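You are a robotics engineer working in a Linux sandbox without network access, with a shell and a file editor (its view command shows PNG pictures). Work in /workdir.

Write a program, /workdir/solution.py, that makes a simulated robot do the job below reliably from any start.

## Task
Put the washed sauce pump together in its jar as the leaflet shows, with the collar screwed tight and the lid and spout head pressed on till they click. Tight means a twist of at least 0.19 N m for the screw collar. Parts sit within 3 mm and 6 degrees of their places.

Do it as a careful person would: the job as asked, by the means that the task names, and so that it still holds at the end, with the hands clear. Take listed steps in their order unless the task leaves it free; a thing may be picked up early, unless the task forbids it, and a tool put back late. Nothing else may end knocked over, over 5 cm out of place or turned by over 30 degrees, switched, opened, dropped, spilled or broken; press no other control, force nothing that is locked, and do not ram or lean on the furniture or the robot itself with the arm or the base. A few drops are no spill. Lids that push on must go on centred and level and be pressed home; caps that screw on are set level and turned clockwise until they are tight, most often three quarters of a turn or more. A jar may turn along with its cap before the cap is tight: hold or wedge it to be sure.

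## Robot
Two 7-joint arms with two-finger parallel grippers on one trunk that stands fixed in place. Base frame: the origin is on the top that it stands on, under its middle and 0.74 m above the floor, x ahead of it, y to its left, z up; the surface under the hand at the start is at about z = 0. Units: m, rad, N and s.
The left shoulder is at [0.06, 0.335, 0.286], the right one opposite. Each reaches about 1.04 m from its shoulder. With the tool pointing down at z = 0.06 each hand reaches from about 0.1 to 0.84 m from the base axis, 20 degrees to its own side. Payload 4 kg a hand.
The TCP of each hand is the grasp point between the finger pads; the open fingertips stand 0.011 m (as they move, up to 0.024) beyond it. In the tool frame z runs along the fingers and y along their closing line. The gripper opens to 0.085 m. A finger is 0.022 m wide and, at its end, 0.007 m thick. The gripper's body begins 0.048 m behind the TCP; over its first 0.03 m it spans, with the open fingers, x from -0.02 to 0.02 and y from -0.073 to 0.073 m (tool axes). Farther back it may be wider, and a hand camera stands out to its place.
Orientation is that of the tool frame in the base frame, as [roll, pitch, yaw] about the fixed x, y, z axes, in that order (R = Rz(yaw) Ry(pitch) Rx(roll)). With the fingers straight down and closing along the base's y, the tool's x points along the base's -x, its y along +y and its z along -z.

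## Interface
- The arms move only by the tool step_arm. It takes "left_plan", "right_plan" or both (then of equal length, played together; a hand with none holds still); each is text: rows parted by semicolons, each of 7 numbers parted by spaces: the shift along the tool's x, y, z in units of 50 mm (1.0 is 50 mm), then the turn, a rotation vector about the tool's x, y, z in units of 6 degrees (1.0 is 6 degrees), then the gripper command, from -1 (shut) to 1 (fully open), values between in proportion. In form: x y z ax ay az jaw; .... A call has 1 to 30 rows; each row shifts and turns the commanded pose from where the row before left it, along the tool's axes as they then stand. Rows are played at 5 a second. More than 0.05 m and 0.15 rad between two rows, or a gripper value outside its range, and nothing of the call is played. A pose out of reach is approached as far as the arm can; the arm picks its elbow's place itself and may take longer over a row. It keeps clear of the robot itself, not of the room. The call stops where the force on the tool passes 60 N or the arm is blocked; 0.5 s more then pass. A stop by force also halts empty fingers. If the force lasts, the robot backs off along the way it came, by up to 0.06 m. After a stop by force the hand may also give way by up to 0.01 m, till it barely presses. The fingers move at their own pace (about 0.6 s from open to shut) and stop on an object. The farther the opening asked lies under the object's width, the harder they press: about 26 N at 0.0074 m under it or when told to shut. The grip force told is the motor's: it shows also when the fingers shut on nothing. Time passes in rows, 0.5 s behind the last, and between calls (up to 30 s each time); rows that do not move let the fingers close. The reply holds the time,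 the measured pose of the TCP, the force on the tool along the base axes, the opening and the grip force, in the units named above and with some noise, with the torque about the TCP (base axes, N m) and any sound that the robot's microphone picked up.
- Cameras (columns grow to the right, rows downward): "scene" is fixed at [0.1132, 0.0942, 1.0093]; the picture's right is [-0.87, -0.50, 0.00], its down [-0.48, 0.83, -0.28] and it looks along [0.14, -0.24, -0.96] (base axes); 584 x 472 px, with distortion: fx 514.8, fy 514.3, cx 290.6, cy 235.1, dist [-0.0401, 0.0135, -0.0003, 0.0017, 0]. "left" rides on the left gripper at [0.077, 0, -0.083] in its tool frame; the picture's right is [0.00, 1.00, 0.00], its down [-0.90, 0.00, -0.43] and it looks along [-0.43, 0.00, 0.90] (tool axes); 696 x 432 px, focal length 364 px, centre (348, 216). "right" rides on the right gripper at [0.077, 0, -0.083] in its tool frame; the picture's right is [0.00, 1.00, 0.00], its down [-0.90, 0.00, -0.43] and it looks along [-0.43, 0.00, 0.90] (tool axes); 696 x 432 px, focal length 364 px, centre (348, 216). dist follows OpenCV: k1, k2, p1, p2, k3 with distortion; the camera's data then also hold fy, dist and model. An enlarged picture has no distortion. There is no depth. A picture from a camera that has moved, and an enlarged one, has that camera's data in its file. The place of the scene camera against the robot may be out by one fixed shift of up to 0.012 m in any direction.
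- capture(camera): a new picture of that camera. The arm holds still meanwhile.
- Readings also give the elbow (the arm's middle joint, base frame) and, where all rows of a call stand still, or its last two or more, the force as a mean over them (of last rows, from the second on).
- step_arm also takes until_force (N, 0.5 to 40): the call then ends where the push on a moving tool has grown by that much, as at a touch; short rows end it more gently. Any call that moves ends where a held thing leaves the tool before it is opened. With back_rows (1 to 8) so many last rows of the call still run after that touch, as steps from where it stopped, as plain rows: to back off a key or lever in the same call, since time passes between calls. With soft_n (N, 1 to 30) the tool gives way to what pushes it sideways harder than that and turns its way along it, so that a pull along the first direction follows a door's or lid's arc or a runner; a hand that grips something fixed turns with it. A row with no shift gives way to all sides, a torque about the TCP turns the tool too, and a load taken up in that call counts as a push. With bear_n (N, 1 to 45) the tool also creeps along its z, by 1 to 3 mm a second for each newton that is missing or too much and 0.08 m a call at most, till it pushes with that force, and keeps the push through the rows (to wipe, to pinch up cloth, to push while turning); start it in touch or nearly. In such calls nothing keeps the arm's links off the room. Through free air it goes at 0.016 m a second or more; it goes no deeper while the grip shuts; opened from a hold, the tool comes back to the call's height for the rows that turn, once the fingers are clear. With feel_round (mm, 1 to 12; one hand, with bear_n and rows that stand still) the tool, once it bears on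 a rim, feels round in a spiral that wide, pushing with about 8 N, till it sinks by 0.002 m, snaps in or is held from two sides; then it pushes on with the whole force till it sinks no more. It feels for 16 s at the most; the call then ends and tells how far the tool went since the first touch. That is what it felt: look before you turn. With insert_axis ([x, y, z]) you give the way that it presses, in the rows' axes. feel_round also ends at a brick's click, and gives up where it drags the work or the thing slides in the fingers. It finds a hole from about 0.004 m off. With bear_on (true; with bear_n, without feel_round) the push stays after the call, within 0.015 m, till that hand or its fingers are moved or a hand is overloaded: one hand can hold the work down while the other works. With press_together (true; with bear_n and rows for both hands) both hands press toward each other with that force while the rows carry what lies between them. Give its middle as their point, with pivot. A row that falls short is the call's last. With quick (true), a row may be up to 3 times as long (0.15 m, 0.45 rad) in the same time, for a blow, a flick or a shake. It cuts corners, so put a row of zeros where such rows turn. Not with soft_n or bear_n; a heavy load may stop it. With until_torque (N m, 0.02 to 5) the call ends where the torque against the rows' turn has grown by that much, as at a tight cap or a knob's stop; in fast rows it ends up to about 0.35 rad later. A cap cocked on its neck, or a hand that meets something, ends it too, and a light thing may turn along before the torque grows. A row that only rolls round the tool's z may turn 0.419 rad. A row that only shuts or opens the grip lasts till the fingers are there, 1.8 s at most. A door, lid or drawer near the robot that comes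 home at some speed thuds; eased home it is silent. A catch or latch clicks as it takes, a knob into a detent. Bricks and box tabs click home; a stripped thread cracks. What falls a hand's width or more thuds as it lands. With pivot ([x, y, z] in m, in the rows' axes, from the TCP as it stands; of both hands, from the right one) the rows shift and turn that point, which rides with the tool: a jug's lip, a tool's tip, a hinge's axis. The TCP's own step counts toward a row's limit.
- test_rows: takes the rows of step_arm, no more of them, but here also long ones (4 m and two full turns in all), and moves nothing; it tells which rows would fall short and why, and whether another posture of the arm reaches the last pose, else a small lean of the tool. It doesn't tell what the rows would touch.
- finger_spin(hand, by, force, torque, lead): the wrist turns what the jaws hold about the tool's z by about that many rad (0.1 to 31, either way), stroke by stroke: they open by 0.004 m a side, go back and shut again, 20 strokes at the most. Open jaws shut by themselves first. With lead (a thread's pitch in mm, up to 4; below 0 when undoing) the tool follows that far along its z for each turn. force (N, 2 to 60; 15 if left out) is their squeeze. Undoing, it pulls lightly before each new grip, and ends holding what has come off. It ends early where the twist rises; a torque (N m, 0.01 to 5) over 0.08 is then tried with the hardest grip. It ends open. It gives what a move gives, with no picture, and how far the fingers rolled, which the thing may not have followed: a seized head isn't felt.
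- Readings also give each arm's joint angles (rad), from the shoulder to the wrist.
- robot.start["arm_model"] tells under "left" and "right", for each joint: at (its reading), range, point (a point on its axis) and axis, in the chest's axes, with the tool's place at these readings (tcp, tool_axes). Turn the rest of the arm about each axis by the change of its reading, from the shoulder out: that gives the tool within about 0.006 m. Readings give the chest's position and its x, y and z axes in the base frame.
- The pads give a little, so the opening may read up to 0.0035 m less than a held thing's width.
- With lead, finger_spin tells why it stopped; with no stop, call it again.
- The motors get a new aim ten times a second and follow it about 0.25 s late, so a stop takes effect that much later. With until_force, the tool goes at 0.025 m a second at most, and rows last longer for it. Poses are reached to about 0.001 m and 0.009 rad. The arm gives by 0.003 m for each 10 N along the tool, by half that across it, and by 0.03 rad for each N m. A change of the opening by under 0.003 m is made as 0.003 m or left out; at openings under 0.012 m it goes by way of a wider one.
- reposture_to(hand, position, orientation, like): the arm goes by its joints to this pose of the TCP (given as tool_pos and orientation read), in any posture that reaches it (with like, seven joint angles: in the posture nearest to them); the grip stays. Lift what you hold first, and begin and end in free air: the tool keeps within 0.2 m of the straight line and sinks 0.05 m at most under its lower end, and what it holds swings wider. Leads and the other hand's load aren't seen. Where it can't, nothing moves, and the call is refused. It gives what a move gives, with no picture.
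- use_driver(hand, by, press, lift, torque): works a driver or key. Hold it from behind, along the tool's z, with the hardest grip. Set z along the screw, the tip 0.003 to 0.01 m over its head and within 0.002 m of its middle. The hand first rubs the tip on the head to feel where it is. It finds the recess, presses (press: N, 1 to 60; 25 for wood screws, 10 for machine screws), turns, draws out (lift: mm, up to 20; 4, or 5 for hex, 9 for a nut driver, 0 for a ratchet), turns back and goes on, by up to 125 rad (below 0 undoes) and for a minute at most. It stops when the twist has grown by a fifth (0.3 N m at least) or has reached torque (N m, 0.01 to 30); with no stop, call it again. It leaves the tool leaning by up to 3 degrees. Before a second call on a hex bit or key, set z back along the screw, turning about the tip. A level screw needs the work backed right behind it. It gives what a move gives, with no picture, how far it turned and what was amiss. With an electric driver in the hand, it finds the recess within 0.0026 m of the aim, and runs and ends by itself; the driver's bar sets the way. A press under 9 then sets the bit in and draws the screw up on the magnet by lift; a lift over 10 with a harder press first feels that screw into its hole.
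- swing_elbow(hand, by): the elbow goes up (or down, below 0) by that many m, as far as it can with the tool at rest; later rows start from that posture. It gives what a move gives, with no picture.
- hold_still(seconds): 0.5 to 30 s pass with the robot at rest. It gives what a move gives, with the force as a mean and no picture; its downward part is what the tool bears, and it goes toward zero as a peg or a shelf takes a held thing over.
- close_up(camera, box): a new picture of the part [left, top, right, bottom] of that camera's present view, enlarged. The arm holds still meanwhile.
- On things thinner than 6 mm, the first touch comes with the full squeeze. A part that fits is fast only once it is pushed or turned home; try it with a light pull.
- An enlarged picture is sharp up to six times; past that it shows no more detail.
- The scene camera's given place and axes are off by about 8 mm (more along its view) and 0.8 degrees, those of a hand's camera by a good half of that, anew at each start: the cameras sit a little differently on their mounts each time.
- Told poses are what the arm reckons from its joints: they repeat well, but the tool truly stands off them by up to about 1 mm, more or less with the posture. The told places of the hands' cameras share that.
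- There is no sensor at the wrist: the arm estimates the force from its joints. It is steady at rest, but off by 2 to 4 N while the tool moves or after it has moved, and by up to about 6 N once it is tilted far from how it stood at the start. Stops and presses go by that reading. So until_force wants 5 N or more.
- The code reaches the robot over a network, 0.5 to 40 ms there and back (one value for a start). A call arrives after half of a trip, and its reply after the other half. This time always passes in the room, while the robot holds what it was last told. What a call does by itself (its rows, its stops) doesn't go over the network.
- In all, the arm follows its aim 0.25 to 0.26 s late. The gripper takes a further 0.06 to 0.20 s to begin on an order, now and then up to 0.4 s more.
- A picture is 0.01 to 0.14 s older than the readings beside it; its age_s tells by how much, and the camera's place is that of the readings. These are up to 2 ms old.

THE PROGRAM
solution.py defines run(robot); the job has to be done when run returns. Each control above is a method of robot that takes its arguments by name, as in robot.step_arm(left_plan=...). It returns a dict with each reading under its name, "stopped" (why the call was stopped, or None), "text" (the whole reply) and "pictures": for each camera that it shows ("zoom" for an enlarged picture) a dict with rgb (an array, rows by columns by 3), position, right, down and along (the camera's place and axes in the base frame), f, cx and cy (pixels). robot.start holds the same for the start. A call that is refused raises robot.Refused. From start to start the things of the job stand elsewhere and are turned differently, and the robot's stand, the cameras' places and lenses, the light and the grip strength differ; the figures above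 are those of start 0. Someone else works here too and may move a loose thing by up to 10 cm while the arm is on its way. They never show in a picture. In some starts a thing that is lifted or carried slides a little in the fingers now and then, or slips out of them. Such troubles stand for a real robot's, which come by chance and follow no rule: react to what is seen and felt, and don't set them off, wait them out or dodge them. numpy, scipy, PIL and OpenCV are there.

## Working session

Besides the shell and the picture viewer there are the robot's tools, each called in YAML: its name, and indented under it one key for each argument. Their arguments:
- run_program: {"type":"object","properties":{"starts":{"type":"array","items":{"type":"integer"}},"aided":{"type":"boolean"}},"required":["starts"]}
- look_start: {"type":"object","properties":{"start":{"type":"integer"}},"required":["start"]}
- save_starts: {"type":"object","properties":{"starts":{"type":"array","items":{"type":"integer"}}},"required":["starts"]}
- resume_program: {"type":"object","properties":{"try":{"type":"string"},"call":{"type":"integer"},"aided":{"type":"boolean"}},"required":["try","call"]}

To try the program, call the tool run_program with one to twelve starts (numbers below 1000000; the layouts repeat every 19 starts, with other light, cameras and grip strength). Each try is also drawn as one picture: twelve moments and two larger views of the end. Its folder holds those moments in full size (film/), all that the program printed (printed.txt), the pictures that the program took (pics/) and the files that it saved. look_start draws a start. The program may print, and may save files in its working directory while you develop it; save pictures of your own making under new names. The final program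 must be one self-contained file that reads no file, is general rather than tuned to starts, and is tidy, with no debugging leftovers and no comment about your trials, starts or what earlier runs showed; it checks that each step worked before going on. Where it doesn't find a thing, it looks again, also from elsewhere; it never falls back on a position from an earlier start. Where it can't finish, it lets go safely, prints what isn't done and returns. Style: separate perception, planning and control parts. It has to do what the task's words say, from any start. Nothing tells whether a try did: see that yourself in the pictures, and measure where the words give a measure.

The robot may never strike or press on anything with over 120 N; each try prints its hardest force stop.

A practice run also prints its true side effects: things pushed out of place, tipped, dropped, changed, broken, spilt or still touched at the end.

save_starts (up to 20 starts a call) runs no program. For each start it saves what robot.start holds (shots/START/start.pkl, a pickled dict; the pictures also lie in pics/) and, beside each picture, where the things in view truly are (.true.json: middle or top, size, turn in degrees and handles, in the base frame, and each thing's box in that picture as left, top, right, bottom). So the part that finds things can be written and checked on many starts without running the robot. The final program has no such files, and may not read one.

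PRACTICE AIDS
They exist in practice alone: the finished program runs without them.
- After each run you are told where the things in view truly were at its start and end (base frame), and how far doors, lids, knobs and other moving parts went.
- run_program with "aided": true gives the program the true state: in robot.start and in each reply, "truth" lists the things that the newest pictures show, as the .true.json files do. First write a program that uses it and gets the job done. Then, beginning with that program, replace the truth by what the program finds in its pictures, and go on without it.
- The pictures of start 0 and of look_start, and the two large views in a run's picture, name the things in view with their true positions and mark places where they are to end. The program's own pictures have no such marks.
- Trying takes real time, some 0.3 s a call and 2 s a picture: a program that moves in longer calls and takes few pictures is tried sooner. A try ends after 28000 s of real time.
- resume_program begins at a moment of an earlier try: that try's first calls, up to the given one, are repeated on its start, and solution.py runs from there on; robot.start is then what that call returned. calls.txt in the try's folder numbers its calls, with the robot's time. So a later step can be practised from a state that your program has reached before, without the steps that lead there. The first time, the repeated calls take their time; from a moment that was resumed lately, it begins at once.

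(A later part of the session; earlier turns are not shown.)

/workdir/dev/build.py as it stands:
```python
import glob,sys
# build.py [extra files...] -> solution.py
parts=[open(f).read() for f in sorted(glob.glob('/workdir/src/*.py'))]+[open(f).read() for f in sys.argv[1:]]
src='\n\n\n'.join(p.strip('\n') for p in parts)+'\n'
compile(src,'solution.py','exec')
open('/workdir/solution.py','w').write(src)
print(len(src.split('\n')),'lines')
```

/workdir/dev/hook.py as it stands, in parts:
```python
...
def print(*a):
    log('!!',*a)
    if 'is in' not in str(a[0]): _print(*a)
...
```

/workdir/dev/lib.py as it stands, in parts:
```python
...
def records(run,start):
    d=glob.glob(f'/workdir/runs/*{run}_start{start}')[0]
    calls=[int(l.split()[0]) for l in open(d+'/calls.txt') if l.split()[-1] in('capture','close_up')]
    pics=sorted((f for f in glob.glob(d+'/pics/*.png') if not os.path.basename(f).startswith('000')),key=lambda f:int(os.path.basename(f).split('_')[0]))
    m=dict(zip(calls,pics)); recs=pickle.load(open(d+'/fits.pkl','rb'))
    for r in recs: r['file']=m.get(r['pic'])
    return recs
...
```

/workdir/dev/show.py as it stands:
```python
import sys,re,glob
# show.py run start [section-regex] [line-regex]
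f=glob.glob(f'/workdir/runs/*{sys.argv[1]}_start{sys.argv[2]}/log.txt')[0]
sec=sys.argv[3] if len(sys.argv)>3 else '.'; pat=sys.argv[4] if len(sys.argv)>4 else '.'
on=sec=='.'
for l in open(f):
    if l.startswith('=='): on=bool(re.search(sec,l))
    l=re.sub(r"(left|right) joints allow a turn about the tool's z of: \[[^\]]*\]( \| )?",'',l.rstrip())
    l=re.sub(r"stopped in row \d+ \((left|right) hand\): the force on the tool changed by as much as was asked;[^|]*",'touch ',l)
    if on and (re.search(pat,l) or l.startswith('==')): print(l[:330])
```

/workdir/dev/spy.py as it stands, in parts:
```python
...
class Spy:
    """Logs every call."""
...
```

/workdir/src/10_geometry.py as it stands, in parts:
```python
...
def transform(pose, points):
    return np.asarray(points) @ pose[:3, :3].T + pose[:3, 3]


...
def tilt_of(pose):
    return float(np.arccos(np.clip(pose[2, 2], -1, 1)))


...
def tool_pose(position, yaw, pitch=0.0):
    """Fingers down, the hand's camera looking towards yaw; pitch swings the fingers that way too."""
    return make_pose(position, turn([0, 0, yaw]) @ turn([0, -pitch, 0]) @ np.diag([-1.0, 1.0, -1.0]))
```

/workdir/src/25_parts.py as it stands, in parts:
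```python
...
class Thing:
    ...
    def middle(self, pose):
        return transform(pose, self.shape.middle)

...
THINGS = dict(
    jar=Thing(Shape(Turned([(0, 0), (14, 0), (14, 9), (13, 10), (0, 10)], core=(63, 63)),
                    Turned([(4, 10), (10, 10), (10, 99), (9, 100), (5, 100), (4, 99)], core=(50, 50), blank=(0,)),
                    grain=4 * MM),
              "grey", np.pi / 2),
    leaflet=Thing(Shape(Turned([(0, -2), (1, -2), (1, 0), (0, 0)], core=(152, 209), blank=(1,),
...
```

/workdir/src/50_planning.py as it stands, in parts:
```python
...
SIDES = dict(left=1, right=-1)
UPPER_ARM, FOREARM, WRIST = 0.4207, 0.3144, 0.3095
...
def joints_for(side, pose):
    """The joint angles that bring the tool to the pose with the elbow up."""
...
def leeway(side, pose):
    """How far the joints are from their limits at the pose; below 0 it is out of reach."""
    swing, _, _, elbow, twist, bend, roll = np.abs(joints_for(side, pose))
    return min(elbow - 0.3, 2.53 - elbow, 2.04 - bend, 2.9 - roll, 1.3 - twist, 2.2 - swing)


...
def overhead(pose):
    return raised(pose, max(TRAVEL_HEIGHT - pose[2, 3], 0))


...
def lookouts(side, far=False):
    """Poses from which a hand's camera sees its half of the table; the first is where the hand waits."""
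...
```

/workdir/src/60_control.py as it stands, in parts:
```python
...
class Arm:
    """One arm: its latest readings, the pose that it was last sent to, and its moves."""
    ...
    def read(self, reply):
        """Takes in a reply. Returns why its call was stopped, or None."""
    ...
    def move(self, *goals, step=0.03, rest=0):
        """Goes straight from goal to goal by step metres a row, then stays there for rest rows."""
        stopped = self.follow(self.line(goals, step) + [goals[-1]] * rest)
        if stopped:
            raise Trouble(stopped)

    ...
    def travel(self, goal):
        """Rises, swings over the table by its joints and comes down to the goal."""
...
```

```bash
cd /workdir && export OMP_NUM_THREADS=1 && python3 - <<'E'
exec(open('/workdir/dev/lib.py').read())
for s in (31,34,35,36,37,39,40,41):
    recs=records('021',s)
    print('##',s,len(recs),sum(r['file'] is not None for r in recs))
    for r in recs:
        if r['kind'].startswith('fit_rest') and r['truth'] and r['truth']['tilt']>5 and r['name']!='ball':
            t=r['truth']; print(' ',r['pic'],r['name'],'file' if r['file'] else '-',f"{r['fit'][1]:.2f}",t['centre'],t['yaw'],t['tilt'], np.round((THINGS[r['name']].middle(r['fit'][0])-t['centre'])*1e3,1), round(np.degrees(tilt_of(r['fit'][0])),1))
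E
```

```text
## 31 165 165
  257 spring file 0.00 [0.349, 0.118, 0.013] -93.0 90 [ 52.5 -28.8  16. ] 0.0
  261 spring file 0.24 [0.349, 0.118, 0.013] -93.0 90 [114.1 -35.6 122. ] 0.1
  264 spring file 0.60 [0.349, 0.118, 0.013] -93.0 90 [ 0.7 -1.   0.8] 90.3
  272 spring file 0.57 [0.349, 0.118, 0.013] -93.0 90 [-5.6  0.3  2. ] 90.5
  275 spring file 0.60 [0.349, 0.118, 0.013] -93.0 90 [-14.2   0.6   2.5] 91.7
  385 bush file 0.00 [0.502, -0.266, 0.009] 92.0 180 [-104.6  125.    -0.5] 0.0
  415 bush file 0.49 [0.502, -0.266, 0.009] 92.0 180 [ 1.8 -1.9  5.5] 178.4
  418 bush file 0.18 [0.502, -0.266, 0.009] 92.0 180 [ 1.7 -3.4 14.1] 86.0
  471 bush file 0.45 [0.502, -0.266, 0.009] 92.0 180 [ 1.6 -2.7  4.1] 178.5
  474 bush file 0.27 [0.502, -0.266, 0.009] 92.0 180 [-2.3  1.  18.3] 77.6
  527 bush file 0.91 [0.502, -0.266, 0.009] 92.0 180 [ 0.  -0.3  0.7] 179.8
  534 bush file 0.32 [0.502, -0.266, 0.009] 92.0 180 [ 2.1 -9.4  4.5] 179.5
  543 bush file 0.63 [0.502, -0.266, 0.009] 92.0 180 [-0. -1.  1.] 175.5
  550 bush file 0.36 [0.502, -0.266, 0.009] 92.0 180 [ 2.1 -9.1  4.5] 179.1
  559 bush file 0.92 [0.502, -0.266, 0.009] 92.0 180 [ 0.  -0.4  1.1] 179.9
  566 bush file 0.39 [0.502, -0.266, 0.009] 92.0 180 [ 1.8 -8.8  4.5] 178.9
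  575 bush file 0.92 [0.502, -0.266, 0.009] 92.0 180 [ 0.  -0.4  0.5] 179.9
  582 bush file 0.36 [0.502, -0.266, 0.009] 92.0 180 [ 1.8 -8.7  4.3] 179.3
  591 bush file 0.91 [0.502, -0.266, 0.009] 92.0 180 [-0.2 -0.6  0.6] 179.9
  598 bush file 0.33 [0.502, -0.266, 0.009] 92.0 180 [ 1.8 -8.7  4.5] 179.8
  607 bush file 0.92 [0.502, -0.266, 0.009] 92.0 180 [-0.3 -0.7  0.7] 180.0
  614 bush file 0.33 [0.502, -0.266, 0.009] 92.0 180 [ 2.3 -9.1  4.3] 179.5
  623 bush file 0.47 [0.502, -0.266, 0.009] 92.0 180 [ 1.7 -2.6  0.3] 178.0
  627 bush file 0.72 [0.502, -0.266, 0.009] 92.0 180 [ 0.7 -1.9 -0.5] 0.0
  634 bush file 0.33 [0.502, -0.266, 0.009] 92.0 180 [ 4.1  0.7 -0.5] 0.0
  643 bush file 0.74 [0.502, -0.266, 0.009] 92.0 180 [ 0.6 -1.3 -0.5] 0.0
  650 bush file 0.31 [0.502, -0.266, 0.009] 92.0 180 [ 4.   0.8 -0.5] 0.1
  659 bush file 0.75 [0.502, -0.266, 0.009] 92.0 180 [ 0.5 -1.4 -0.5] 0.0
  666 bush file 0.31 [0.502, -0.266, 0.009] 92.0 180 [ 4.2  0.8 -0.5] 0.1
  675 bush file 0.72 [0.502, -0.266, 0.009] 92.0 180 [ 0.5 -1.6 -0.5] 0.0
  682 bush file 0.31 [0.502, -0.266, 0.009] 92.0 180 [ 3.8  0.7 -0.5] 0.1
  691 bush file 0.74 [0.502, -0.266, 0.009] 92.0 180 [ 0.3 -1.9 -0.5] 0.0
  698 bush file 0.34 [0.502, -0.266, 0.009] 92.0 180 [ 4.1  0.9 -0.5] 0.0
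## 34 72 72
  190 barrel file 0.00 [0.314, -0.191, 0.019] 146.0 87 [ 25.7 108.9  42. ] 0.0
  194 barrel file 0.69 [0.314, -0.191, 0.019] 146.0 87 [2.2 1.6 8.8] 88.0
  201 barrel file 0.68 [0.314, -0.191, 0.019] 146.0 87 [-0.2  0.1  0.7] 88.5
  208 barrel file 0.68 [0.314, -0.191, 0.019] 146.0 87 [-0.1  0.2  0.5] 88.4
  215 barrel file 0.69 [0.314, -0.191, 0.019] 146.0 87 [-0.1 -0.1  0.6] 88.5
  222 barrel file 0.68 [0.314, -0.191, 0.019] 146.0 87 [-0.   0.   0.8] 88.5
  229 barrel file 0.69 [0.314, -0.191, 0.019] 146.0 87 [-0.1 -0.3  0.6] 88.5
  236 barrel file 0.67 [0.314, -0.191, 0.019] 146.0 87 [-0.4  0.2  0.9] 88.7
  243 barrel file 0.68 [0.314, -0.191, 0.019] 146.0 87 [ 0.  -0.3  0.7] 88.5
  250 barrel file 0.68 [0.314, -0.191, 0.019] 146.0 87 [ 0.  -0.6  0.5] 88.4
  257 barrel file 0.68 [0.314, -0.191, 0.019] 146.0 87 [ 0.5 -0.2  0.9] 88.6
  264 barrel file 0.68 [0.314, -0.191, 0.019] 146.0 87 [-0.2 -0.1  0.6] 88.7
## 35 150 150
  206 barrel file 0.01 [0.199, -0.044, 0.019] -141.0 87 [-53.   58.2  42. ] 0.1
  210 barrel file 0.63 [0.199, -0.044, 0.019] -141.0 87 [-1.3 -0.4  1.3] 88.0
  217 barrel file 0.73 [0.199, -0.044, 0.019] -141.0 87 [-0.2 -0.3  0.4] 87.3
  220 barrel file 0.69 [0.199, -0.044, 0.019] -141.0 87 [-0.3 -0.1  0.3] 87.4
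## 36 94 53
  195 barrel file 0.00 [0.485, 0.088, 0.019] -41.0 87 [   6.8 -109.8   42. ] 0.1
  199 barrel file 0.68 [0.485, 0.088, 0.019] -41.0 87 [ 0.2 -0.  -0.4] 88.4
  206 barrel file 0.80 [0.485, 0.088, 0.019] -41.0 87 [-0.  -0.3 -1.8] 87.4
  209 barrel file 0.77 [0.485, 0.088, 0.019] -41.0 87 [-0.5 -0.3 -1.5] 87.4
  227 barrel file 0.73 [0.484, 0.087, 0.018] -41.0 87 [ 0.8 -0.1  0.5] 87.3
  234 barrel - 0.79 [0.484, 0.087, 0.018] -41.0 87 [-0.2 -0.7 -1.1] 87.4
  237 barrel - 0.76 [0.484, 0.087, 0.018] -41.0 87 [-0.1 -1.  -1. ] 87.4
  255 barrel - 0.73 [0.483, 0.085, 0.018] -41.0 87 [0.5 0.2 0.6] 87.5
  262 barrel - 0.79 [0.483, 0.085, 0.018] -41.0 87 [-0.5 -0.2 -1.1] 87.5
  265 barrel - 0.77 [0.483, 0.085, 0.018] -41.0 87 [-0.5 -0.2 -0.8] 87.5
  283 barrel - 0.69 [0.482, 0.085, 0.018] -41.0 87 [ 0.4 -0.8 -1.8] 89.0
  290 barrel file 0.80 [0.482, 0.085, 0.018] -41.0 87 [-0.3 -1.  -1.1] 87.5
  293 barrel - 0.77 [0.482, 0.085, 0.018] -41.0 87 [ 0.1 -1.  -1. ] 87.5
  311 barrel - 0.72 [0.484, 0.086, 0.018] -41.0 88 [ 0.2 -0.5  0.2] 87.8
  318 barrel - 0.80 [0.484, 0.086, 0.018] -41.0 88 [-0.8 -0.4 -1.1] 87.7
  321 barrel - 0.77 [0.484, 0.086, 0.018] -41.0 88 [-0.7 -0.6 -1.2] 87.7
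  339 barrel - 0.72 [0.483, 0.085, 0.018] -40.0 88 [ 0.  -0.1  0.3] 87.9
  346 barrel - 0.79 [0.483, 0.085, 0.018] -40.0 88 [-0.7 -0.3 -1.4] 87.8
  349 barrel - 0.76 [0.483, 0.085, 0.018] -40.0 88 [-0.6 -0.4 -1.2] 87.8
  367 barrel - 0.72 [0.483, 0.084, 0.018] -41.0 88 [ 0.  -0.1  0.1] 87.8
  374 barrel - 0.80 [0.483, 0.084, 0.018] -41.0 88 [-0.9 -0.1 -1.2] 87.7
  377 barrel - 0.76 [0.483, 0.084, 0.018] -41.0 88 [-0.8 -0.1 -1.1] 87.8
  395 barrel file 0.72 [0.481, 0.084, 0.018] -40.0 88 [ 0.4 -0.7  0.1] 87.9
  402 barrel - 0.80 [0.481, 0.084, 0.018] -40.0 88 [-0.2 -1.1 -1.2] 87.8
  405 barrel - 0.76 [0.481, 0.084, 0.018] -40.0 88 [-0.1 -0.7 -1. ] 87.8
  423 barrel - 0.72 [0.482, 0.084, 0.018] -40.0 88 [ 0.6 -0.   0. ] 87.9
  430 barrel - 0.79 [0.482, 0.084, 0.018] -40.0 88 [-0.3 -0.1 -1.2] 87.8
  433 barrel - 0.77 [0.482, 0.084, 0.018] -40.0 88 [-0.3 -0.2 -1. ] 87.7
  451 barrel - 0.72 [0.482, 0.084, 0.018] -39.0 88 [-0.3 -0.2  0.1] 87.8
  458 barrel - 0.80 [0.482, 0.084, 0.018] -39.0 88 [-0.8 -0.7 -1.1] 87.7
  461 barrel - 0.76 [0.482, 0.084, 0.018] -39.0 88 [-1.1 -0.3 -1.3] 87.7
  479 barrel file 0.71 [0.481, 0.083, 0.018] -39.0 88 [-0.2 -0.1  0.1] 87.8
  486 barrel - 0.80 [0.481, 0.083, 0.018] -39.0 88 [-0.6 -0.7 -1.1] 87.8
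  489 barrel - 0.77 [0.481, 0.083, 0.018] -39.0 88 [-0.6 -0.5 -1.1] 87.8
## 37 72 72
  195 barrel file 0.00 [0.172, -0.306, 0.018] -75.0 88 [140.   70.8  43. ] 0.4
  199 barrel file 0.71 [0.172, -0.306, 0.018] -75.0 88 [3.4 1.4 8. ] 87.4
  206 barrel file 0.70 [0.172, -0.306, 0.018] -75.0 88 [3.6 0.6 8.1] 87.6
  213 barrel file 0.68 [0.172, -0.306, 0.018] -75.0 88 [1.9 0.1 4.4] 88.1
  220 barrel file 0.68 [0.172, -0.306, 0.018] -75.0 88 [2.1 0.4 4.4] 88.2
  227 barrel file 0.68 [0.172, -0.306, 0.018] -75.0 88 [2.1 0.4 4.9] 87.8
  234 barrel file 0.70 [0.172, -0.306, 0.018] -75.0 88 [3.6 0.2 8.3] 87.7
  241 barrel file 0.69 [0.172, -0.306, 0.018] -75.0 88 [2.5 0.3 5.2] 87.6
  248 barrel file 0.68 [0.172, -0.306, 0.018] -75.0 88 [2.1 0.  4. ] 87.9
  255 barrel file 0.70 [0.172, -0.306, 0.018] -75.0 88 [3.7 0.  8.2] 87.5
  262 barrel file 0.69 [0.172, -0.306, 0.018] -75.0 88 [2.3 0.2 5. ] 87.6
  269 barrel file 0.69 [0.172, -0.306, 0.018] -75.0 88 [1.9 0.1 4. ] 87.7
## 39 219 219
  309 spring file 0.04 [0.42, 0.004, 0.013] -151.0 90 [ 24.4 -31.6  16. ] 0.0
  313 spring file 0.50 [0.42, 0.004, 0.013] -151.0 90 [ 1.7 -4.1 -0.4] 89.1
  341 spring file 0.19 [0.42, 0.004, 0.013] -151.0 90 [ 2.  -0.1  5. ] 91.2
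  344 spring file 0.11 [0.42, 0.004, 0.013] -151.0 90 [-4.  -0.6 16. ] 0.0
  396 spring file 0.44 [0.42, 0.004, 0.013] -151.0 90 [ 1.5 -4.1  0.4] 91.4
  399 spring file 0.22 [0.42, 0.004, 0.013] -151.0 90 [ 10.7 -14.2  16. ] 0.1
  451 spring file 0.34 [0.42, 0.004, 0.013] -151.0 90 [ 2.3 -2.2 -0. ] 89.7
  454 spring file 0.16 [0.42, 0.004, 0.013] -151.0 90 [  7.6 -11.7  16.1] 0.0
  461 spring file 0.44 [0.42, 0.004, 0.013] -151.0 90 [ 0.2 -2.9  0. ] 90.8
  465 spring file 0.14 [0.42, 0.004, 0.013] -151.0 90 [ 12.9 -16.1  16. ] 0.0
  468 spring file 0.38 [0.42, 0.004, 0.013] -151.0 90 [ 0.2 -3.1 -0.3] 89.0
  496 spring file 0.29 [0.42, 0.004, 0.013] -151.0 90 [0.7 0.  2.1] 90.9
  499 spring file 0.17 [0.42, 0.004, 0.013] -151.0 90 [-10.3  13.7  16. ] 0.1
  551 spring file 0.34 [0.42, 0.004, 0.013] -151.0 90 [ 2.5 -1.9  1.5] 90.1
  554 spring file 0.19 [0.42, 0.004, 0.013] -151.0 90 [ 10.  -11.9  16. ] 0.0
  606 spring file 0.47 [0.42, 0.004, 0.013] -151.0 90 [ 1.7 -3.9  0.3] 89.3
  609 spring file 0.21 [0.42, 0.004, 0.013] -151.0 90 [  9.6 -13.1  16.1] 0.1
  612 spring file 0.10 [0.42, 0.004, 0.013] -151.0 90 [-122.4   37.5  101.4] 86.4
  619 spring file 0.42 [0.42, 0.004, 0.013] -151.0 90 [ 0.5 -3.9  0.5] 90.5
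  623 spring file 0.45 [0.42, 0.004, 0.013] -151.0 90 [ 0.4 -4.6  0.6] 90.9
  626 spring file 0.17 [0.42, 0.004, 0.013] -151.0 90 [ 10.9 -17.2  16. ] 0.0
  654 spring file 0.28 [0.42, 0.004, 0.013] -151.0 90 [ 1.  -1.4 -0.3] 88.9
  657 spring file 0.15 [0.42, 0.004, 0.013] -151.0 90 [-11.8  12.6  16. ] 0.0
  660 spring file 0.12 [0.42, 0.004, 0.013] -151.0 90 [-4.2  2.3 16. ] 0.1
  712 spring file 0.34 [0.42, 0.004, 0.013] -151.0 90 [ 1.9 -4.  -0.1] 90.5
  715 spring file 0.21 [0.42, 0.004, 0.013] -151.0 90 [ 10.6 -13.2  16. ] 0.1
  767 spring file 0.44 [0.42, 0.004, 0.013] -151.0 90 [ 0.6 -3.  -0. ] 91.1
  770 spring file 0.21 [0.42, 0.004, 0.013] -151.0 90 [ 10.6 -12.4  16.1] 0.0
## 40 324 167
  209 barrel file 0.01 [0.444, 0.15, 0.019] -90.0 87 [-73.5 -11.5  42. ] 0.1
  213 barrel file 0.47 [0.444, 0.15, 0.019] -90.0 87 [-7.3  0.3  1. ] 92.6
  216 barrel file 0.35 [0.444, 0.15, 0.019] -90.0 87 [-14.9  -0.9   8.6] 91.6
  245 barrel file 0.63 [0.444, 0.15, 0.019] -90.0 87 [ 1.6 -0.1  2.1] 87.0
  252 barrel file 0.77 [0.444, 0.15, 0.019] -90.0 87 [ 0.6 -0.2 -0.1] 87.3
  255 barrel file 0.66 [0.444, 0.15, 0.019] -90.0 87 [ 0.7 -0.1  0.1] 87.4
  272 barrel file 0.66 [0.443, 0.151, 0.019] -90.0 87 [ 0.3 -0.9  1.9] 87.8
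  279 barrel file 0.76 [0.443, 0.151, 0.019] -90.0 87 [ 0.5 -0.1 -0. ] 87.3
  282 barrel file 0.66 [0.443, 0.151, 0.019] -90.0 87 [0.7 0.1 0. ] 87.3
  298 barrel file 0.66 [0.443, 0.15, 0.018] -90.0 88 [ 0.7 -0.5  2.5] 88.1
  305 barrel file 0.77 [0.443, 0.15, 0.018] -90.0 88 [0.7 0.2 0.6] 87.6
  308 barrel file 0.65 [0.443, 0.15, 0.018] -90.0 88 [0.8 0.7 0.5] 87.7
  324 barrel file 0.64 [0.443, 0.152, 0.019] -90.0 87 [ 0.6 -0.4  1.9] 87.5
  331 barrel file 0.77 [0.443, 0.152, 0.019] -90.0 87 [ 0.5 -0.1 -0.2] 87.2
  334 barrel file 0.67 [0.443, 0.152, 0.019] -90.0 87 [0.5 0.3 0.1] 87.3
  350 barrel file 0.67 [0.443, 0.152, 0.019] -90.0 87 [ 0.4 -0.5  1.9] 87.8
  357 barrel file 0.76 [0.443, 0.152, 0.019] -90.0 87 [0.6 0.2 0.2] 87.2
  360 barrel file 0.67 [0.443, 0.152, 0.019] -90.0 87 [0.7 0.4 0.3] 87.3
  376 barrel file 0.67 [0.441, 0.153, 0.018] -91.0 88 [ 0.8 -1.2  2.5] 88.1
  383 barrel file 0.77 [0.441, 0.153, 0.018] -91.0 88 [ 0.2 -0.5  0.3] 87.6
  386 barrel file 0.67 [0.441, 0.153, 0.018] -91.0 88 [ 0.3 -0.1  0.6] 87.8
  402 barrel file 0.67 [0.441, 0.153, 0.018] -91.0 88 [ 0.5 -0.9  2.7] 88.0
  409 barrel file 0.76 [0.441, 0.153, 0.018] -91.0 88 [0.3 0.2 0.7] 87.7
  412 barrel file 0.66 [0.441, 0.153, 0.018] -91.0 88 [0.3 0.6 0.4] 87.8
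  428 barrel file 0.68 [0.442, 0.154, 0.018] -91.0 88 [ 0.5 -1.1  2.5] 88.2
  435 barrel file 0.77 [0.442, 0.154, 0.018] -91.0 88 [ 0.6 -0.3  0.4] 87.6
  438 barrel file 0.67 [0.442, 0.154, 0.018] -91.0 88 [ 0.4 -0.5  0.5] 87.7
  450 barrel file 0.65 [0.44, 0.153, 0.019] -88.0 87 [ 0.5 -0.6  1.7] 87.7
  457 barrel file 0.77 [0.44, 0.153, 0.019] -88.0 87 [ 0.6  0.  -0.2] 87.2
  460 barrel file 0.67 [0.44, 0.153, 0.019] -88.0 87 [0.5 0.2 0.3] 87.3
  634 plunger file 0.03 [0.479, -0.012, 0.01] -39.0 95 [  40.6 -105.2   38. ] 0.1
  638 plunger file 0.56 [0.479, -0.012, 0.01] -39.0 95 [2.3 0.7 7.6] 94.8
  641 plunger file 0.48 [0.479, -0.012, 0.01] -39.0 95 [-44.6   4.5 101.1] 92.8
  669 plunger file 0.52 [0.479, -0.012, 0.01] -39.0 95 [ 1.7  1.6 -2. ] 89.9
  672 plunger file 0.29 [0.479, -0.012, 0.01] -39.0 95 [10.2 12.7  0.7] 98.5
  675 plunger file 0.33 [0.479, -0.012, 0.01] -39.0 95 [-184.1   11.   108.2] 87.5
  727 plunger file 0.69 [0.479, -0.012, 0.01] -39.0 95 [0.9 0.2 1. ] 94.7
  735 plunger file 0.70 [0.479, -0.012, 0.01] -39.0 95 [ 0.8 -0.  -0.1] 95.2
  738 plunger file 0.75 [0.479, -0.012, 0.01] -39.0 95 [ 0.2 -0.   0. ] 95.2
  756 plunger file 0.41 [0.481, -0.01, 0.009] -39.0 95 [ 1.9 -1.9  4.3] 99.0
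  760 plunger - 0.38 [0.481, -0.01, 0.009] -39.0 95 [-44.5  -4.4 108.7] 95.2
  788 plunger - 0.49 [0.481, -0.01, 0.009] -39.0 95 [-0.8  0.5  3.1] 95.7
  791 plunger - 0.35 [0.481, -0.01, 0.009] -39.0 95 [-161.2  -45.5  123.7] 91.2
  843 plunger file 0.67 [0.481, -0.01, 0.009] -39.0 95 [ 0.1 -0.1  2.7] 95.6
  850 plunger - 0.51 [0.481, -0.01, 0.009] -39.0 95 [4.5 5.5 4.9] 94.5
  853 plunger - 0.48 [0.481, -0.01, 0.009] -39.0 95 [4.4 5.5 3.4] 93.5
  871 plunger - 0.52 [0.483, -0.009, 0.009] -39.0 95 [ 0.  -0.9  1.6] 95.7
  875 plunger - 0.40 [0.483, -0.009, 0.009] -39.0 95 [-46.6  -5.4 108.5] 95.6
  903 plunger - 0.51 [0.483, -0.009, 0.009] -39.0 95 [-0.4  0.4  2.9] 95.5
  906 plunger - 0.32 [0.483, -0.009, 0.009] -39.0 95 [-189.3    8.9  112. ] 103.5
  909 plunger - 0.33 [0.483, -0.009, 0.009] -39.0 95 [-163.8  -46.1  134.7] 89.9
  961 plunger - 0.45 [0.483, -0.009, 0.009] -39.0 95 [ 1.1 -1.1  4.5] 95.7
  965 plunger - 0.37 [0.483, -0.009, 0.009] -39.0 95 [-141.3  -52.6  121.5] 101.9
  969 plunger - 0.26 [0.483, -0.009, 0.009] -39.0 95 [-162.6   50.4  106.8] 95.7
  1021 plunger - 0.68 [0.483, -0.009, 0.009] -39.0 95 [0.7 0.3 6.1] 94.5
  1029 plunger - 0.45 [0.483, -0.009, 0.009] -39.0 95 [4.6 6.3 5.5] 94.3
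  1036 plunger - 0.63 [0.483, -0.009, 0.009] -39.0 95 [0.2 0.  1.7] 95.0
  1043 plunger - 0.55 [0.483, -0.009, 0.009] -39.0 95 [0.6 0.5 2.8] 95.8
  1046 plunger - 0.61 [0.483, -0.009, 0.009] -39.0 95 [0.9 0.5 2.8] 95.5
  1118 bush - 0.00 [0.342, -0.078, 0.011] 148.0 15 [ 27.  -52.5  -2.5] 0.0
  1122 bush - 0.53 [0.342, -0.078, 0.011] 148.0 15 [-0.6 -1.7 -2.3] 0.0
  1125 bush - 0.17 [0.342, -0.078, 0.011] 148.0 15 [5.4 6.9 8. ] 89.8
  1154 bush - 0.66 [0.342, -0.078, 0.011] 148.0 15 [-0.6 -1.6 -2.1] 0.0
  1162 bush - 0.27 [0.342, -0.078, 0.011] 148.0 15 [-0.1 -3.  -1.9] 0.1
  1170 bush - 0.67 [0.342, -0.078, 0.011] 148.0 15 [-0.4 -1.8 -2.4] 0.0
  1178 bush - 0.29 [0.342, -0.078, 0.011] 148.0 15 [-0.2 -3.  -2.2] 0.1
  1186 bush - 0.66 [0.342, -0.078, 0.011] 148.0 15 [-0.8 -1.7 -2.4] 0.0
  1194 bush - 0.31 [0.342, -0.078, 0.011] 148.0 15 [-0.2 -2.7 -2.3] 0.0
  1202 bush - 0.64 [0.342, -0.078, 0.011] 148.0 15 [-0.4 -1.7 -2.4] 0.0
  1210 bush - 0.29 [0.342, -0.078, 0.011] 148.0 15 [-0.4 -2.9 -2.3] 0.1
  1218 bush - 0.67 [0.342, -0.078, 0.011] 148.0 15 [-0.6 -1.6 -2.4] 0.0
  1226 bush - 0.29 [0.342, -0.078, 0.011] 148.0 15 [-0.1 -2.9 -2.3] 0.1
  1234 bush - 0.66 [0.342, -0.078, 0.011] 148.0 15 [-0.5 -1.9 -2.4] 0.0
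  1242 bush - 0.30 [0.342, -0.078, 0.011] 148.0 15 [-0.3 -2.8 -2.3] 0.1
  1250 bush - 0.68 [0.342, -0.078, 0.011] 148.0 15 [-0.5 -1.4 -2.4] 0.0
  1258 bush - 0.27 [0.342, -0.078, 0.011] 148.0 15 [-0.3 -2.7 -2.2] 0.1
  1266 bush - 0.66 [0.342, -0.078, 0.011] 148.0 15 [-0.3 -1.6 -2.4] 0.0
  1274 bush - 0.29 [0.342, -0.078, 0.011] 148.0 15 [-0.3 -2.9 -2.2] 0.1
  1282 bush - 0.66 [0.342, -0.078, 0.011] 148.0 15 [-0.1 -1.7 -2.4] 0.0
  1290 bush - 0.28 [0.342, -0.078, 0.011] 148.0 15 [-0.4 -3.  -2.3] 0.0
  1298 bush - 0.65 [0.342, -0.078, 0.011] 148.0 15 [-0.4 -1.7 -2.4] 0.0
  1306 bush - 0.30 [0.342, -0.078, 0.011] 148.0 15 [-0.2 -2.8 -2.2] 0.1
  1314 bush - 0.68 [0.342, -0.078, 0.011] 148.0 15 [-0.3 -2.1 -2.4] 0.0
  1322 bush - 0.33 [0.342, -0.078, 0.011] 148.0 15 [-0.1 -3.1 -2.4] 0.1
## 41 85 85
```

```bash
cd /workdir && grep -l "left the tool" runs/*/log.txt | while read f; do echo "## $f"; grep -A1 "left the tool" $f | grep -E "step|hold|repo" | sed -E 's/STOP stopped in row ([0-9]+).*/row \1/; s/(left|right) joints.*//' | cut -c1-150 | head -4; done; python3 dev/show.py 021 40 barrel 'step|repo' | sed -n 14,30p | cut -c1-220
```

```text
## runs/008_start3/log.txt
  11 step l t36.5 p 242.8 159.7 151.3 F 0.9 1.7 -1.0 Tz -0.020 w 0.0 g 18  lid:242 162 17 y-104 t0 row 5
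## runs/009_start1/log.txt
  174 step r t379.5 p 311.7 -174.5 262.2 F 0.0 -0.4 0.5 Tz -0.010 w 0.0 g 21  ring:313 -232 8 y120 t1 row 8
## runs/009_start11/log.txt
  190 step l t389.7 p 400.0 111.6 225.9 F -0.3 -0.7 0.1 Tz 0.010 w 0.0 g 25  spout:360 88 16 y-38 t0 row 7
  207 step l t411.4 p 381.8 117.3 226.0 F -0.5 0.1 -1.6 Tz 0.160 w 0.0 g 22  spout:444 185 16 y-58 t0 row 7
## runs/009_start13/log.txt
  196 repo l t412.1 p 448.5 302.4 278.8 F -0.4 1.1 2.0 Tz 0.110 w 0.0 g 26  spout:381 314 17 y-84 t1 STOP stopped (left hand): the held thing left the
## runs/009_start5/log.txt
  192 step l t397.6 p 165.8 185.7 94.2 F -0.8 0.1 0.0 Tz -0.020 w 0.0 g 21  spout:165 228 16 y180 t0 row 2
  209 step l t418.6 p 163.7 187.2 99.2 F -0.4 0.2 -1.2 Tz 0.050 w 0.0 g 18  spout:160 228 16 y-166 t0 row 2
## runs/016_start30/log.txt
  594 step l t908.6 p 207.4 92.3 272.6 F 0.3 0.9 0.0 Tz -0.350 w 0.0 g 24  barrel:205 94 75 y-141 t0 row 9
  595 step l t910.7 p 207.5 92.2 272.2 F 0.1 0.7 -0.1 Tz -0.380 w 61.2 g 0  barrel:205 94 75 y-141 t0  
  630 step l t963.3 p 205.0 92.7 225.0 F 0.7 1.2 -1.6 Tz -0.300 w 0.0 g 25  barrel:205 95 75 y-141 t0 row 6
  631 step l t965.4 p 205.0 92.7 225.1 F 0.7 1.3 -1.8 Tz -0.290 w 62.0 g 0  barrel:205 95 75 y-141 t0  
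## runs/018_start30/log.txt
  115 step l t300.5 p 247.8 315.7 118.3 F 0.8 0.0 -0.1 Tz -0.150 w 0.0 g 3  lid:245 313 17 y158 t0 row 6
  116 step l t302.6 p 247.6 315.7 118.1 F 0.2 -1.0 0.5 Tz -0.190 w 64.5 g 0  lid:245 313 17 y158 t0  
## runs/018_start31/log.txt
  540 step l t862.0 p 449.9 79.3 257.3 F 0.4 0.4 1.1 Tz 0.150 w 0.0 g 27  spring:471 231 15 y19 t90 row 1
## runs/018_start32/log.txt
  268 step r t539.9 p 529.9 -181.9 182.8 F 0.3 1.9 -0.7 Tz -0.040 w 0.0 g 18  plunger:531 -181 48 y-178 t0 row 6
  269 step r t541.8 p 529.6 -182.0 182.8 F 0.4 1.5 -0.4 Tz 0.080 w 32.0 g 0  plunger:531 -181 48 y-178 t0  head pan, tilt: [0.356, 1.098]
## runs/020_start30/log.txt
  170 step r t497.7 p 325.5 -195.3 278.5 F -1.2 -0.6 -1.5 Tz -0.320 w 0.0 g 27  barrel:400 -284 26 y-139 t89 row 11
## runs/021_start40/log.txt
  127 step r t322.8 p 188.0 199.7 173.3 F 1.3 -0.7 -1.2 Tz 0.110 w 4.3 g 3  lid:179 198 17 y-115 t0 row 10
  128 step r t325.3 p 187.7 199.9 173.4 F 1.1 -0.7 -1.2 Tz 0.150 w 64.3 g 0  lid:179 198 17 y-115 t0  
  442 step l t919.3 p 461.6 151.8 105.9 F -0.7 0.0 -1.1 Tz 0.290 w 0.0 g 19  barrel:440 153 19 y-88 t87 row 5
  443 step l t921.4 p 461.7 151.8 106.2 F -0.9 -1.0 0.0 Tz 0.130 w 52.3 g 0  barrel:440 153 19 y-88 t87  hardest press of base, trunk or arm so far: 7
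  202 step l t449.6 p 377.7 154.5 263.9 F -1.4 -0.6 -1.6 Tz -0.090 w 61.9 g 0  barrel:444 150 19 y-90 t87
  203 step l t450.5 p 378.0 155.0 319.7 F -2.5 -0.3 -1.3 Tz -0.010 w 61.9 g 0  barrel:444 150 19 y-90 t87
  204 repo l t452.0 p 366.7 9.7 319.9 F -1.4 -0.8 -1.1 Tz 0.270 w 61.9 g 0  barrel:444 150 19 y-90 t87
  207 repo l t455.0 p 377.0 155.3 320.2 F -1.2 -1.0 -1.2 Tz 0.080 w 61.9 g 0  barrel:444 150 19 y-90 t87
  211 repo l t458.4 p 429.8 149.4 319.5 F -1.8 0.2 0.4 Tz 0.160 w 61.9 g 0  barrel:444 150 19 y-90 t87
  214 repo l t460.5 p 409.6 149.5 320.0 F -1.2 0.2 -1.5 Tz 0.060 w 61.9 g 0  barrel:444 150 19 y-90 t87
  217 repo l t467.4 p 329.8 439.3 380.0 F 0.4 -1.2 -1.5 Tz 0.090 w 61.9 g 0  barrel:444 150 19 y-90 t87
  220 repo l t471.6 p 329.4 199.8 379.7 F -0.1 1.2 -0.9 Tz 0.070 w 61.9 g 0  barrel:444 150 19 y-90 t87
  223 repo l t474.9 p 330.1 -0.2 379.9 F -2.0 1.3 -0.8 Tz 0.000 w 61.9 g 0  barrel:444 150 19 y-90 t87
  226 repo l t490.0 p 330.3 99.5 379.6 F -1.5 -0.8 -0.5 Tz 0.170 w 61.9 g 0  barrel:444 150 19 y-90 t87
  229 repo l t501.5 p 330.3 439.9 379.8 F -0.9 -1.2 -0.8 Tz 0.090 w 61.9 g 0  barrel:444 150 19 y-90 t87
  230 repo r t502.2 p 330.2 -440.0 380.0 F 0.7 0.9 -1.0 Tz -0.060 w 31.7 g 0  barrel:444 150 19 y-90 t87
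  233 repo r t506.3 p 329.7 -199.3 379.8 F -0.2 -1.4 -0.5 Tz -0.030 w 31.7 g 0  barrel:444 150 19 y-90 t87
  236 repo r t509.6 p 329.9 0.8 379.9 F 2.1 -0.6 -0.8 Tz 0.080 w 31.7 g 0  barrel:444 150 19 y-90 t87
  239 repo r t524.8 p 329.7 -100.2 380.3 F 0.7 -0.9 -0.4 Tz 0.120 w 31.7 g 0  barrel:444 150 19 y-90 t87
  242 repo r t543.2 p 330.0 -439.8 380.1 F 1.9 -0.2 -1.0 Tz 0.060 w 31.7 g 0  barrel:444 150 19 y-90 t87
  243 repo l t545.7 p 448.3 148.7 319.7 F -1.4 -0.5 -1.6 Tz 0.150 w 61.9 g 0  barrel:444 150 19 y-90 t87
```

```bash
cd /workdir && python3 dev/show.py 021 40 barrel '.' | grep -A22 "plan_righting" | sed -n 1,45p | cut -c1-260; grep -h "hardest press" runs/021_start40/log.txt | head -3 | sed 's/.*hardest/hardest/' | cut -c1-300; grep -h "blocked" runs/021_start40/log.txt | head -1 | cut -c1-900
```

```text
   F plan_righting barrel left pitch 0.26/1.26 cost 0.81 open 0.052 to [0.4284 0.1923 0.0798] cpu 0.3
  247 step l t549.0 p 448.3 149.2 319.9 F -1.5 -0.5 -1.7 Tz 0.160 w 52.1 g 0  barrel:444 150 19 y-90 t87
  248 repo l t553.1 p 463.5 148.8 320.3 F -2.7 -1.3 0.3 Tz -0.030 w 52.1 g 0  barrel:444 150 19 y-90 t87
  249 step l t554.4 p 463.5 148.6 200.0 F -3.8 1.1 -0.4 Tz 0.160 w 52.1 g 0  barrel:444 150 19 y-90 t87
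  250 step l t559.5 p 464.0 148.4 88.1 F -2.0 -0.2 0.4 Tz 0.180 w 52.1 g 0 {'until_force': 10} barrel:444 150 19 y-90 t87
  251 hold l t560.5 p 464.3 148.3 87.5 F -1.7 -0.7 0.3 Tz 0.120 w 52.1 g 0  barrel:444 150 19 y-90 t87
   F fit_resting barrel pic 252 sup 0.77 d -1.0 -0.2 -2.2 err 0.6 -0.2 -0.1 tilt 87.3/87 cpu 0.1
  253 step l t563.3 p 464.3 148.6 37.8 F -1.1 0.1 0.8 Tz 0.150 w 52.1 g 0 {'until_force': 10} barrel:444 150 19 y-90 t87
  254 hold l t564.3 p 464.4 148.6 38.1 F -1.1 0.2 0.7 Tz 0.190 w 52.1 g 0  barrel:444 150 19 y-90 t87
   F fit_resting barrel pic 255 sup 0.66 d 0.0 0.1 0.1 err 0.7 -0.1 0.1 tilt 87.4/87 cpu 0.1
  256 step l t565.2 p 464.4 148.6 38.1 F -1.0 0.0 0.6 Tz 0.200 w 52.1 g 0  barrel:444 150 19 y-90 t87
  257 step l t567.1 p 464.4 148.6 38.1 F -1.1 0.2 1.0 Tz 0.160 w 31.9 g 30  barrel:444 150 18 y-90 t88
  258 hold l t568.1 p 464.4 148.6 38.1 F -1.1 0.1 0.8 Tz 0.180 w 31.9 g 31  barrel:444 150 18 y-90 t88
      ** slid barrel [ 0.2 -0.1 -0.1] tilt 88 18 Fz -0.1 z 0.1108
  259 step l t574.7 p 436.4 183.7 110.8 F -1.4 0.2 -0.1 Tz 0.290 w 31.9 g 31  barrel:434 172 85 y-132 t18  the left upper arm leant on something, up to 8 N
  260 step l t576.4 p 436.9 184.4 111.8 F -1.1 0.8 -0.3 Tz 0.180 w 31.9 g 31  barrel:434 173 87 y-133 t17 STOP stopped in row 2 (left hand): the arm was blocked (upper arm on something outside); the commanded pose is now  the left upper arm leant on something,
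!! barrel: stopped in row 2 (left hand): the arm was blocked (upper arm on something outside); the commanded pose is now the measured one
      ** slid barrel [ 0.2 -0.  -1. ] tilt 18 88 Fz -0.3 z 0.1421
  261 step l t582.3 p 462.7 148.6 142.1 F -0.3 0.0 -0.3 Tz -0.060 w 31.9 g 30  barrel:443 150 123 y-90 t88  hardest press of base, trunk or arm so far: 35 N | stops so far: 1
  262 step l t585.8 p 462.7 148.7 66.9 F -1.3 -0.1 0.3 Tz 0.080 w 31.9 g 31 {'until_force': 10} barrel:443 150 47 y-91 t88  hardest press of base, trunk or arm so far: 35 N | stops so far: 1
  263 step l t588.3 p 463.3 148.4 38.2 F -3.4 0.0 1.4 Tz 0.110 w 31.9 g 31 {'until_force': 6} barrel:443 150 18 y-90 t88  hardest press of base, trunk or arm so far: 35 N | stops so far: 1
  264 step l t590.0 p 463.2 148.3 37.0 F -2.8 0.5 -1.1 Tz 0.150 w 52.1 g 0  barrel:443 151 19 y-90 t87  hardest press of base, trunk or arm so far: 35 N | stops so far: 1
  265 step l t591.3 p 463.4 148.2 93.5 F 0.2 0.6 -1.8 Tz 0.110 w 52.1 g 0  barrel:443 151 19 y-90 t87  hardest press of base, trunk or arm so far: 35 N | stops so far: 1
--
   F plan_righting barrel left pitch 0.26/1.27 cost 0.81 open 0.052 to [0.4284 0.1924 0.0796] cpu 0.3
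  274 step l t602.1 p 448.3 150.6 320.0 F -1.8 0.0 -1.5 Tz 0.000 w 52.1 g 0  barrel:443 151 19 y-90 t87  hardest press of base, trunk or arm so far: 35 N | stops so far: 1
  275 repo l t603.7 p 461.6 148.6 320.0 F -1.2 -0.4 0.7 Tz -0.020 w 52.1 g 0  barrel:443 151 19 y-90 t87  hardest press of base, trunk or arm so far: 35 N | stops so far: 1
  276 step l t605.0 p 461.0 148.8 199.8 F -3.1 -0.8 0.2 Tz 0.000 w 52.1 g 0  barrel:443 151 19 y-90 t87  hardest press of base, trunk or arm so far: 35 N | stops so far: 1
  277 step l t610.1 p 461.0 148.5 85.8 F -1.3 -1.0 2.7 Tz 0.060 w 52.1 g 0 {'until_force': 10} barrel:443 151 19 y-90 t87  hardest press of base, trunk or arm so far: 35 N | stops so far: 1
  278 hold l t611.1 p 461.2 148.5 86.1 F -1.3 -1.0 2.8 Tz 0.040 w 52.1 g 0  barrel:443 151 19 y-90 t87  hardest press of base, trunk or arm so far: 35 N | stops so far: 1
   F fit_resting barrel pic 279 sup 0.76 d 0.2 0.7 -1.9 err 0.5 -0.1 -0.0 tilt 87.3/87 cpu 0.1
  280 step l t614.0 p 462.1 149.8 35.3 F -1.9 -0.6 1.4 Tz 0.080 w 52.1 g 0 {'until_force': 10} barrel:443 151 19 y-90 t87  hardest press of base, trunk or arm so far: 35 N | stops so far: 1
  281 hold l t615.0 p 462.1 149.9 35.2 F -2.0 -0.7 1.5 Tz 0.080 w 52.1 g 0  barrel:443 151 19 y-90 t87  hardest press of base, trunk or arm so far: 35 N | stops so far: 1
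   F fit_resting barrel pic 282 sup 0.66 d 0.2 0.3 0.0 err 0.7 0.1 0.0 tilt 87.3/87 cpu 0.1
  283 step l t615.8 p 462.1 149.9 35.2 F -1.9 -0.8 1.4 Tz 0.080 w 52.1 g 0  barrel:443 151 19 y-90 t87  hardest press of base, trunk or arm so far: 35 N | stops so far: 1
  284 step l t617.7 p 462.1 149.9 35.3 F -2.0 -0.4 1.8 Tz 0.080 w 31.9 g 32  barrel:443 151 18 y-90 t88  hardest press of base, trunk or arm so far: 35 N | stops so far: 1
  285 hold l t618.7 p 462.1 149.9 35.3 F -1.8 -0.6 1.8 Tz 0.060 w 31.9 g 31  barrel:443 151 18 y-90 t88  hardest press of base, trunk or arm so far: 35 N | stops so far: 1
      ** slid barrel [ 0.4 -0.4 -0.6] tilt 88 20 Fz -0.3 z 0.1096
  286 step l t626.1 p 436.8 184.5 109.6 F 0.2 0.7 -0.3 Tz 0.040 w 31.9 g 31  barrel:436 176 86 y-132 t20 STOP stopped in row 30 (left hand): the arm was blocked (upper arm on something outside); the commanded pose is now the left upper arm leant on something, 
!! barrel: stopped in row 30 (left hand): the arm was blocked (upper arm on something outside); the commanded pose is now the measured one
      ** slid barrel [-0.7  0.1  1. ] tilt 20 88 Fz -0.9 z 0.1396
  287 step l t631.9 p 461.5 149.6 139.6 F -2.1 -0.9 -0.9 Tz -0.190 w 31.9 g 31  barrel:442 151 122 y-90 t88  hardest press of base, trunk or arm so far: 71 N | stops so far: 2
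  288 step l t635.4 p 461.6 149.7 66.5 F -1.6 -0.3 0.8 Tz 0.140 w 31.9 g 31 {'until_force': 10} barrel:443 151 49 y-90 t88  hardest press of base, trunk or arm so far: 71 N | stops so far: 2
  289 step l t637.9 p 462.4 149.6 36.7 F -2.7 0.9 0.6 Tz 0.260 w 31.9 g 31 {'until_force': 6} barrel:443 151 19 y-90 t88  hardest press of base, trunk or arm so far: 71 N | stops so far: 2
  290 step l t639.8 p 462.4 149.6 36.7 F -2.7 0.9 1.2 Tz 0.260 w 52.3 g 0  barrel:443 150 18 y-90 t88  hardest press of base, trunk or arm so far: 71 N | stops so far: 2
hardest press of base, trunk or arm so far: 35 N | stops so far: 1
hardest press of base, trunk or arm so far: 35 N | stops so far: 1
hardest press of base, trunk or arm so far: 35 N | stops so far: 1
  260 step l t576.4 p 436.9 184.4 111.8 F -1.1 0.8 -0.3 Tz 0.180 w 31.9 g 31  barrel:434 173 87 y-133 t17 STOP stopped in row 2 (left hand): the arm was blocked (upper arm on something outside); the commanded pose is now  the left upper arm leant on something, up to 35 N | hardest press of base, trunk or arm so far: 35 N | stops so far: 1
```

```bash
cd /workdir && grep -h "\*\* slid" runs/0{1[5-9],2}*/log.txt | awk '{print $3}' | sort | uniq -c; for d in runs/02[01]_*; do echo "$d $(grep -c 'left the tool' $d/log.txt) $(grep -c '\*\* slid' $d/log.txt) $(grep -c '\*\* shifted' $d/log.txt) $(grep '== end' $d/log.txt)"; done; cat runs/021_start40/calls.txt | sed -n 255,270p | cut -c1-200
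```

```text
      1 ball
     31 barrel
      4 collar
      1 lid
      6 plunger
     15 spring
runs/020_start30 2 0 2 == end real 2218 cpu 256
runs/020_start31 0 0 0 
runs/020_start33 0 4 1 == end real 2570 cpu 306
runs/020_start34 0 0 0 
runs/020_start35 0 0 0 
runs/020_start36 0 0 0 
runs/020_start37 0 0 0 
runs/020_start38 0 0 0 == end real 2549 cpu 266
runs/020_start39 0 0 0 
runs/020_start40 0 0 0 
runs/020_start41 0 0 0 
runs/020_start42 0 0 0 
runs/021_start31 0 1 2 == end real 801 cpu 121
runs/021_start34 0 0 2 == end real 343 cpu 62
runs/021_start35 0 1 6 == end real 884 cpu 104
runs/021_start36 0 4 1 == end real 591 cpu 67
runs/021_start37 0 0 1 == end real 353 cpu 58
runs/021_start39 0 2 1 == end real 1059 cpu 298
runs/021_start40 4 24 6 == end real 1616 cpu 372
runs/021_start41 0 0 1 == end real 442 cpu 92
255 564.3 s close_up
256 565.2 s step_arm
257 567.1 s step_arm
258 568.1 s hold_still
259 574.7 s step_arm
260 576.4 s step_arm
261 582.3 s step_arm
262 585.8 s step_arm
263 588.3 s step_arm
264 590.0 s step_arm
265 591.3 s step_arm
266 593.6 s step_arm
267 595.5 s reposture_to
268 596.6 s hold_still
269 596.6 s close_up
270 598.7 s reposture_to
```

```bash
cd /workdir && cat > dev/e8.py <<'E'
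def run(robot):
    np.set_printoptions(precision=2, suppress=True, linewidth=200)
    R=Spy(robot); out=open('exp.txt','w')
    last={}
    class A(Arm):
        def read(s,r):
            last.update(r); return Arm.read(s,r)
    arms={s:A(R,s,[]) for s in SIDES}
    arms['right'].travel(lookouts('right')[0])
    arm=arms['left']
    for x,y in ((0.43,0.19),(0.3,0.0),(0.45,0.4)):
      for yaw in np.arange(8)*np.pi/4:
        for sign in (1,-1):
            p=np.array([x,y,0.25]); a=tool_pose(p,yaw,0); b=tool_pose(p,yaw,sign*0.9)
            if min(leeway('left',a),leeway('left',b),leeway('left',overhead(a)))<0.05 or transform(b,(0,0,-WRIST))[1]>0.6: continue
            try:
                arm.travel(a); e0=np.array(last['left_elbow']); j0=arm.joints
                arm.move(b)
                print((x,y),round(np.degrees(yaw)),sign,'elbow',e0,np.array(last['left_elbow']),'j',arm.joints,'model',joints_for('left',b),'lee %.2f'%leeway('left',b),file=out)
                arm.move(a)
            except Trouble as t: print((x,y),round(np.degrees(yaw)),sign,'TROUBLE',t,last['left_elbow'],arm.joints,file=out); arm.move(a)
    print(robot.start['arm_model']['left'],file=out)
    out.close()
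E
python3 dev/build.py dev/spy.py dev/e8.py
```

```text
1827 lines
```

run_program:
  starts: [40]

```text
start 40: the program ran to its end; ended at 219 s after 112 calls; force stops 0; side effects: none; picture: runs/022_start40/film.png
truly, at the start (base frame, m): sauce jar middle [0.368, 0.01, 0.05], turned 172.0 degrees; pump barrel middle [0.377, 0.154, 0.061], turned -26.0 degrees; valve ball middle [0.414, -0.35, 0.009], turned 172.0 degrees; pump spring middle [0.186, -0.04, 0.029], turned 101.0 degrees; pump plunger middle [0.516, -0.112, 0.048], turned 108.0 degrees; guide bush middle [0.381, -0.146, 0.009], turned 136.0 degrees; portion ring middle [0.331, -0.381, 0.008], turned 178.0 degrees; jar lid middle [0.188, 0.2, 0.017], turned -117.0 degrees; screw collar middle [0.361, 0.281, 0.018], turned -106.0 degrees; spout head middle [0.296, 0.43, 0.016], turned 149.0 degrees; leaflet middle [0.67, 0.066, 0.133], turned -94.0 degrees; ball rest middle [0.309, -0.135, 0.01], turned -90.0 degrees
truly, at the end (base frame, m): sauce jar middle [0.368, 0.01, 0.05], turned 172.0 degrees; pump barrel middle [0.377, 0.154, 0.061], turned -26.0 degrees; valve ball middle [0.414, -0.35, 0.009], turned 172.0 degrees; pump spring middle [0.186, -0.04, 0.029], turned 101.0 degrees; pump plunger middle [0.516, -0.112, 0.048], turned 108.0 degrees; guide bush middle [0.381, -0.146, 0.009], turned 136.0 degrees; portion ring middle [0.331, -0.381, 0.008], turned 178.0 degrees; jar lid middle [0.188, 0.2, 0.017], turned -117.0 degrees; screw collar middle [0.361, 0.281, 0.018], turned -106.0 degrees; spout head middle [0.296, 0.43, 0.016], turned 149.0 degrees; leaflet middle [0.67, 0.066, 0.133], turned -94.0 degrees
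```

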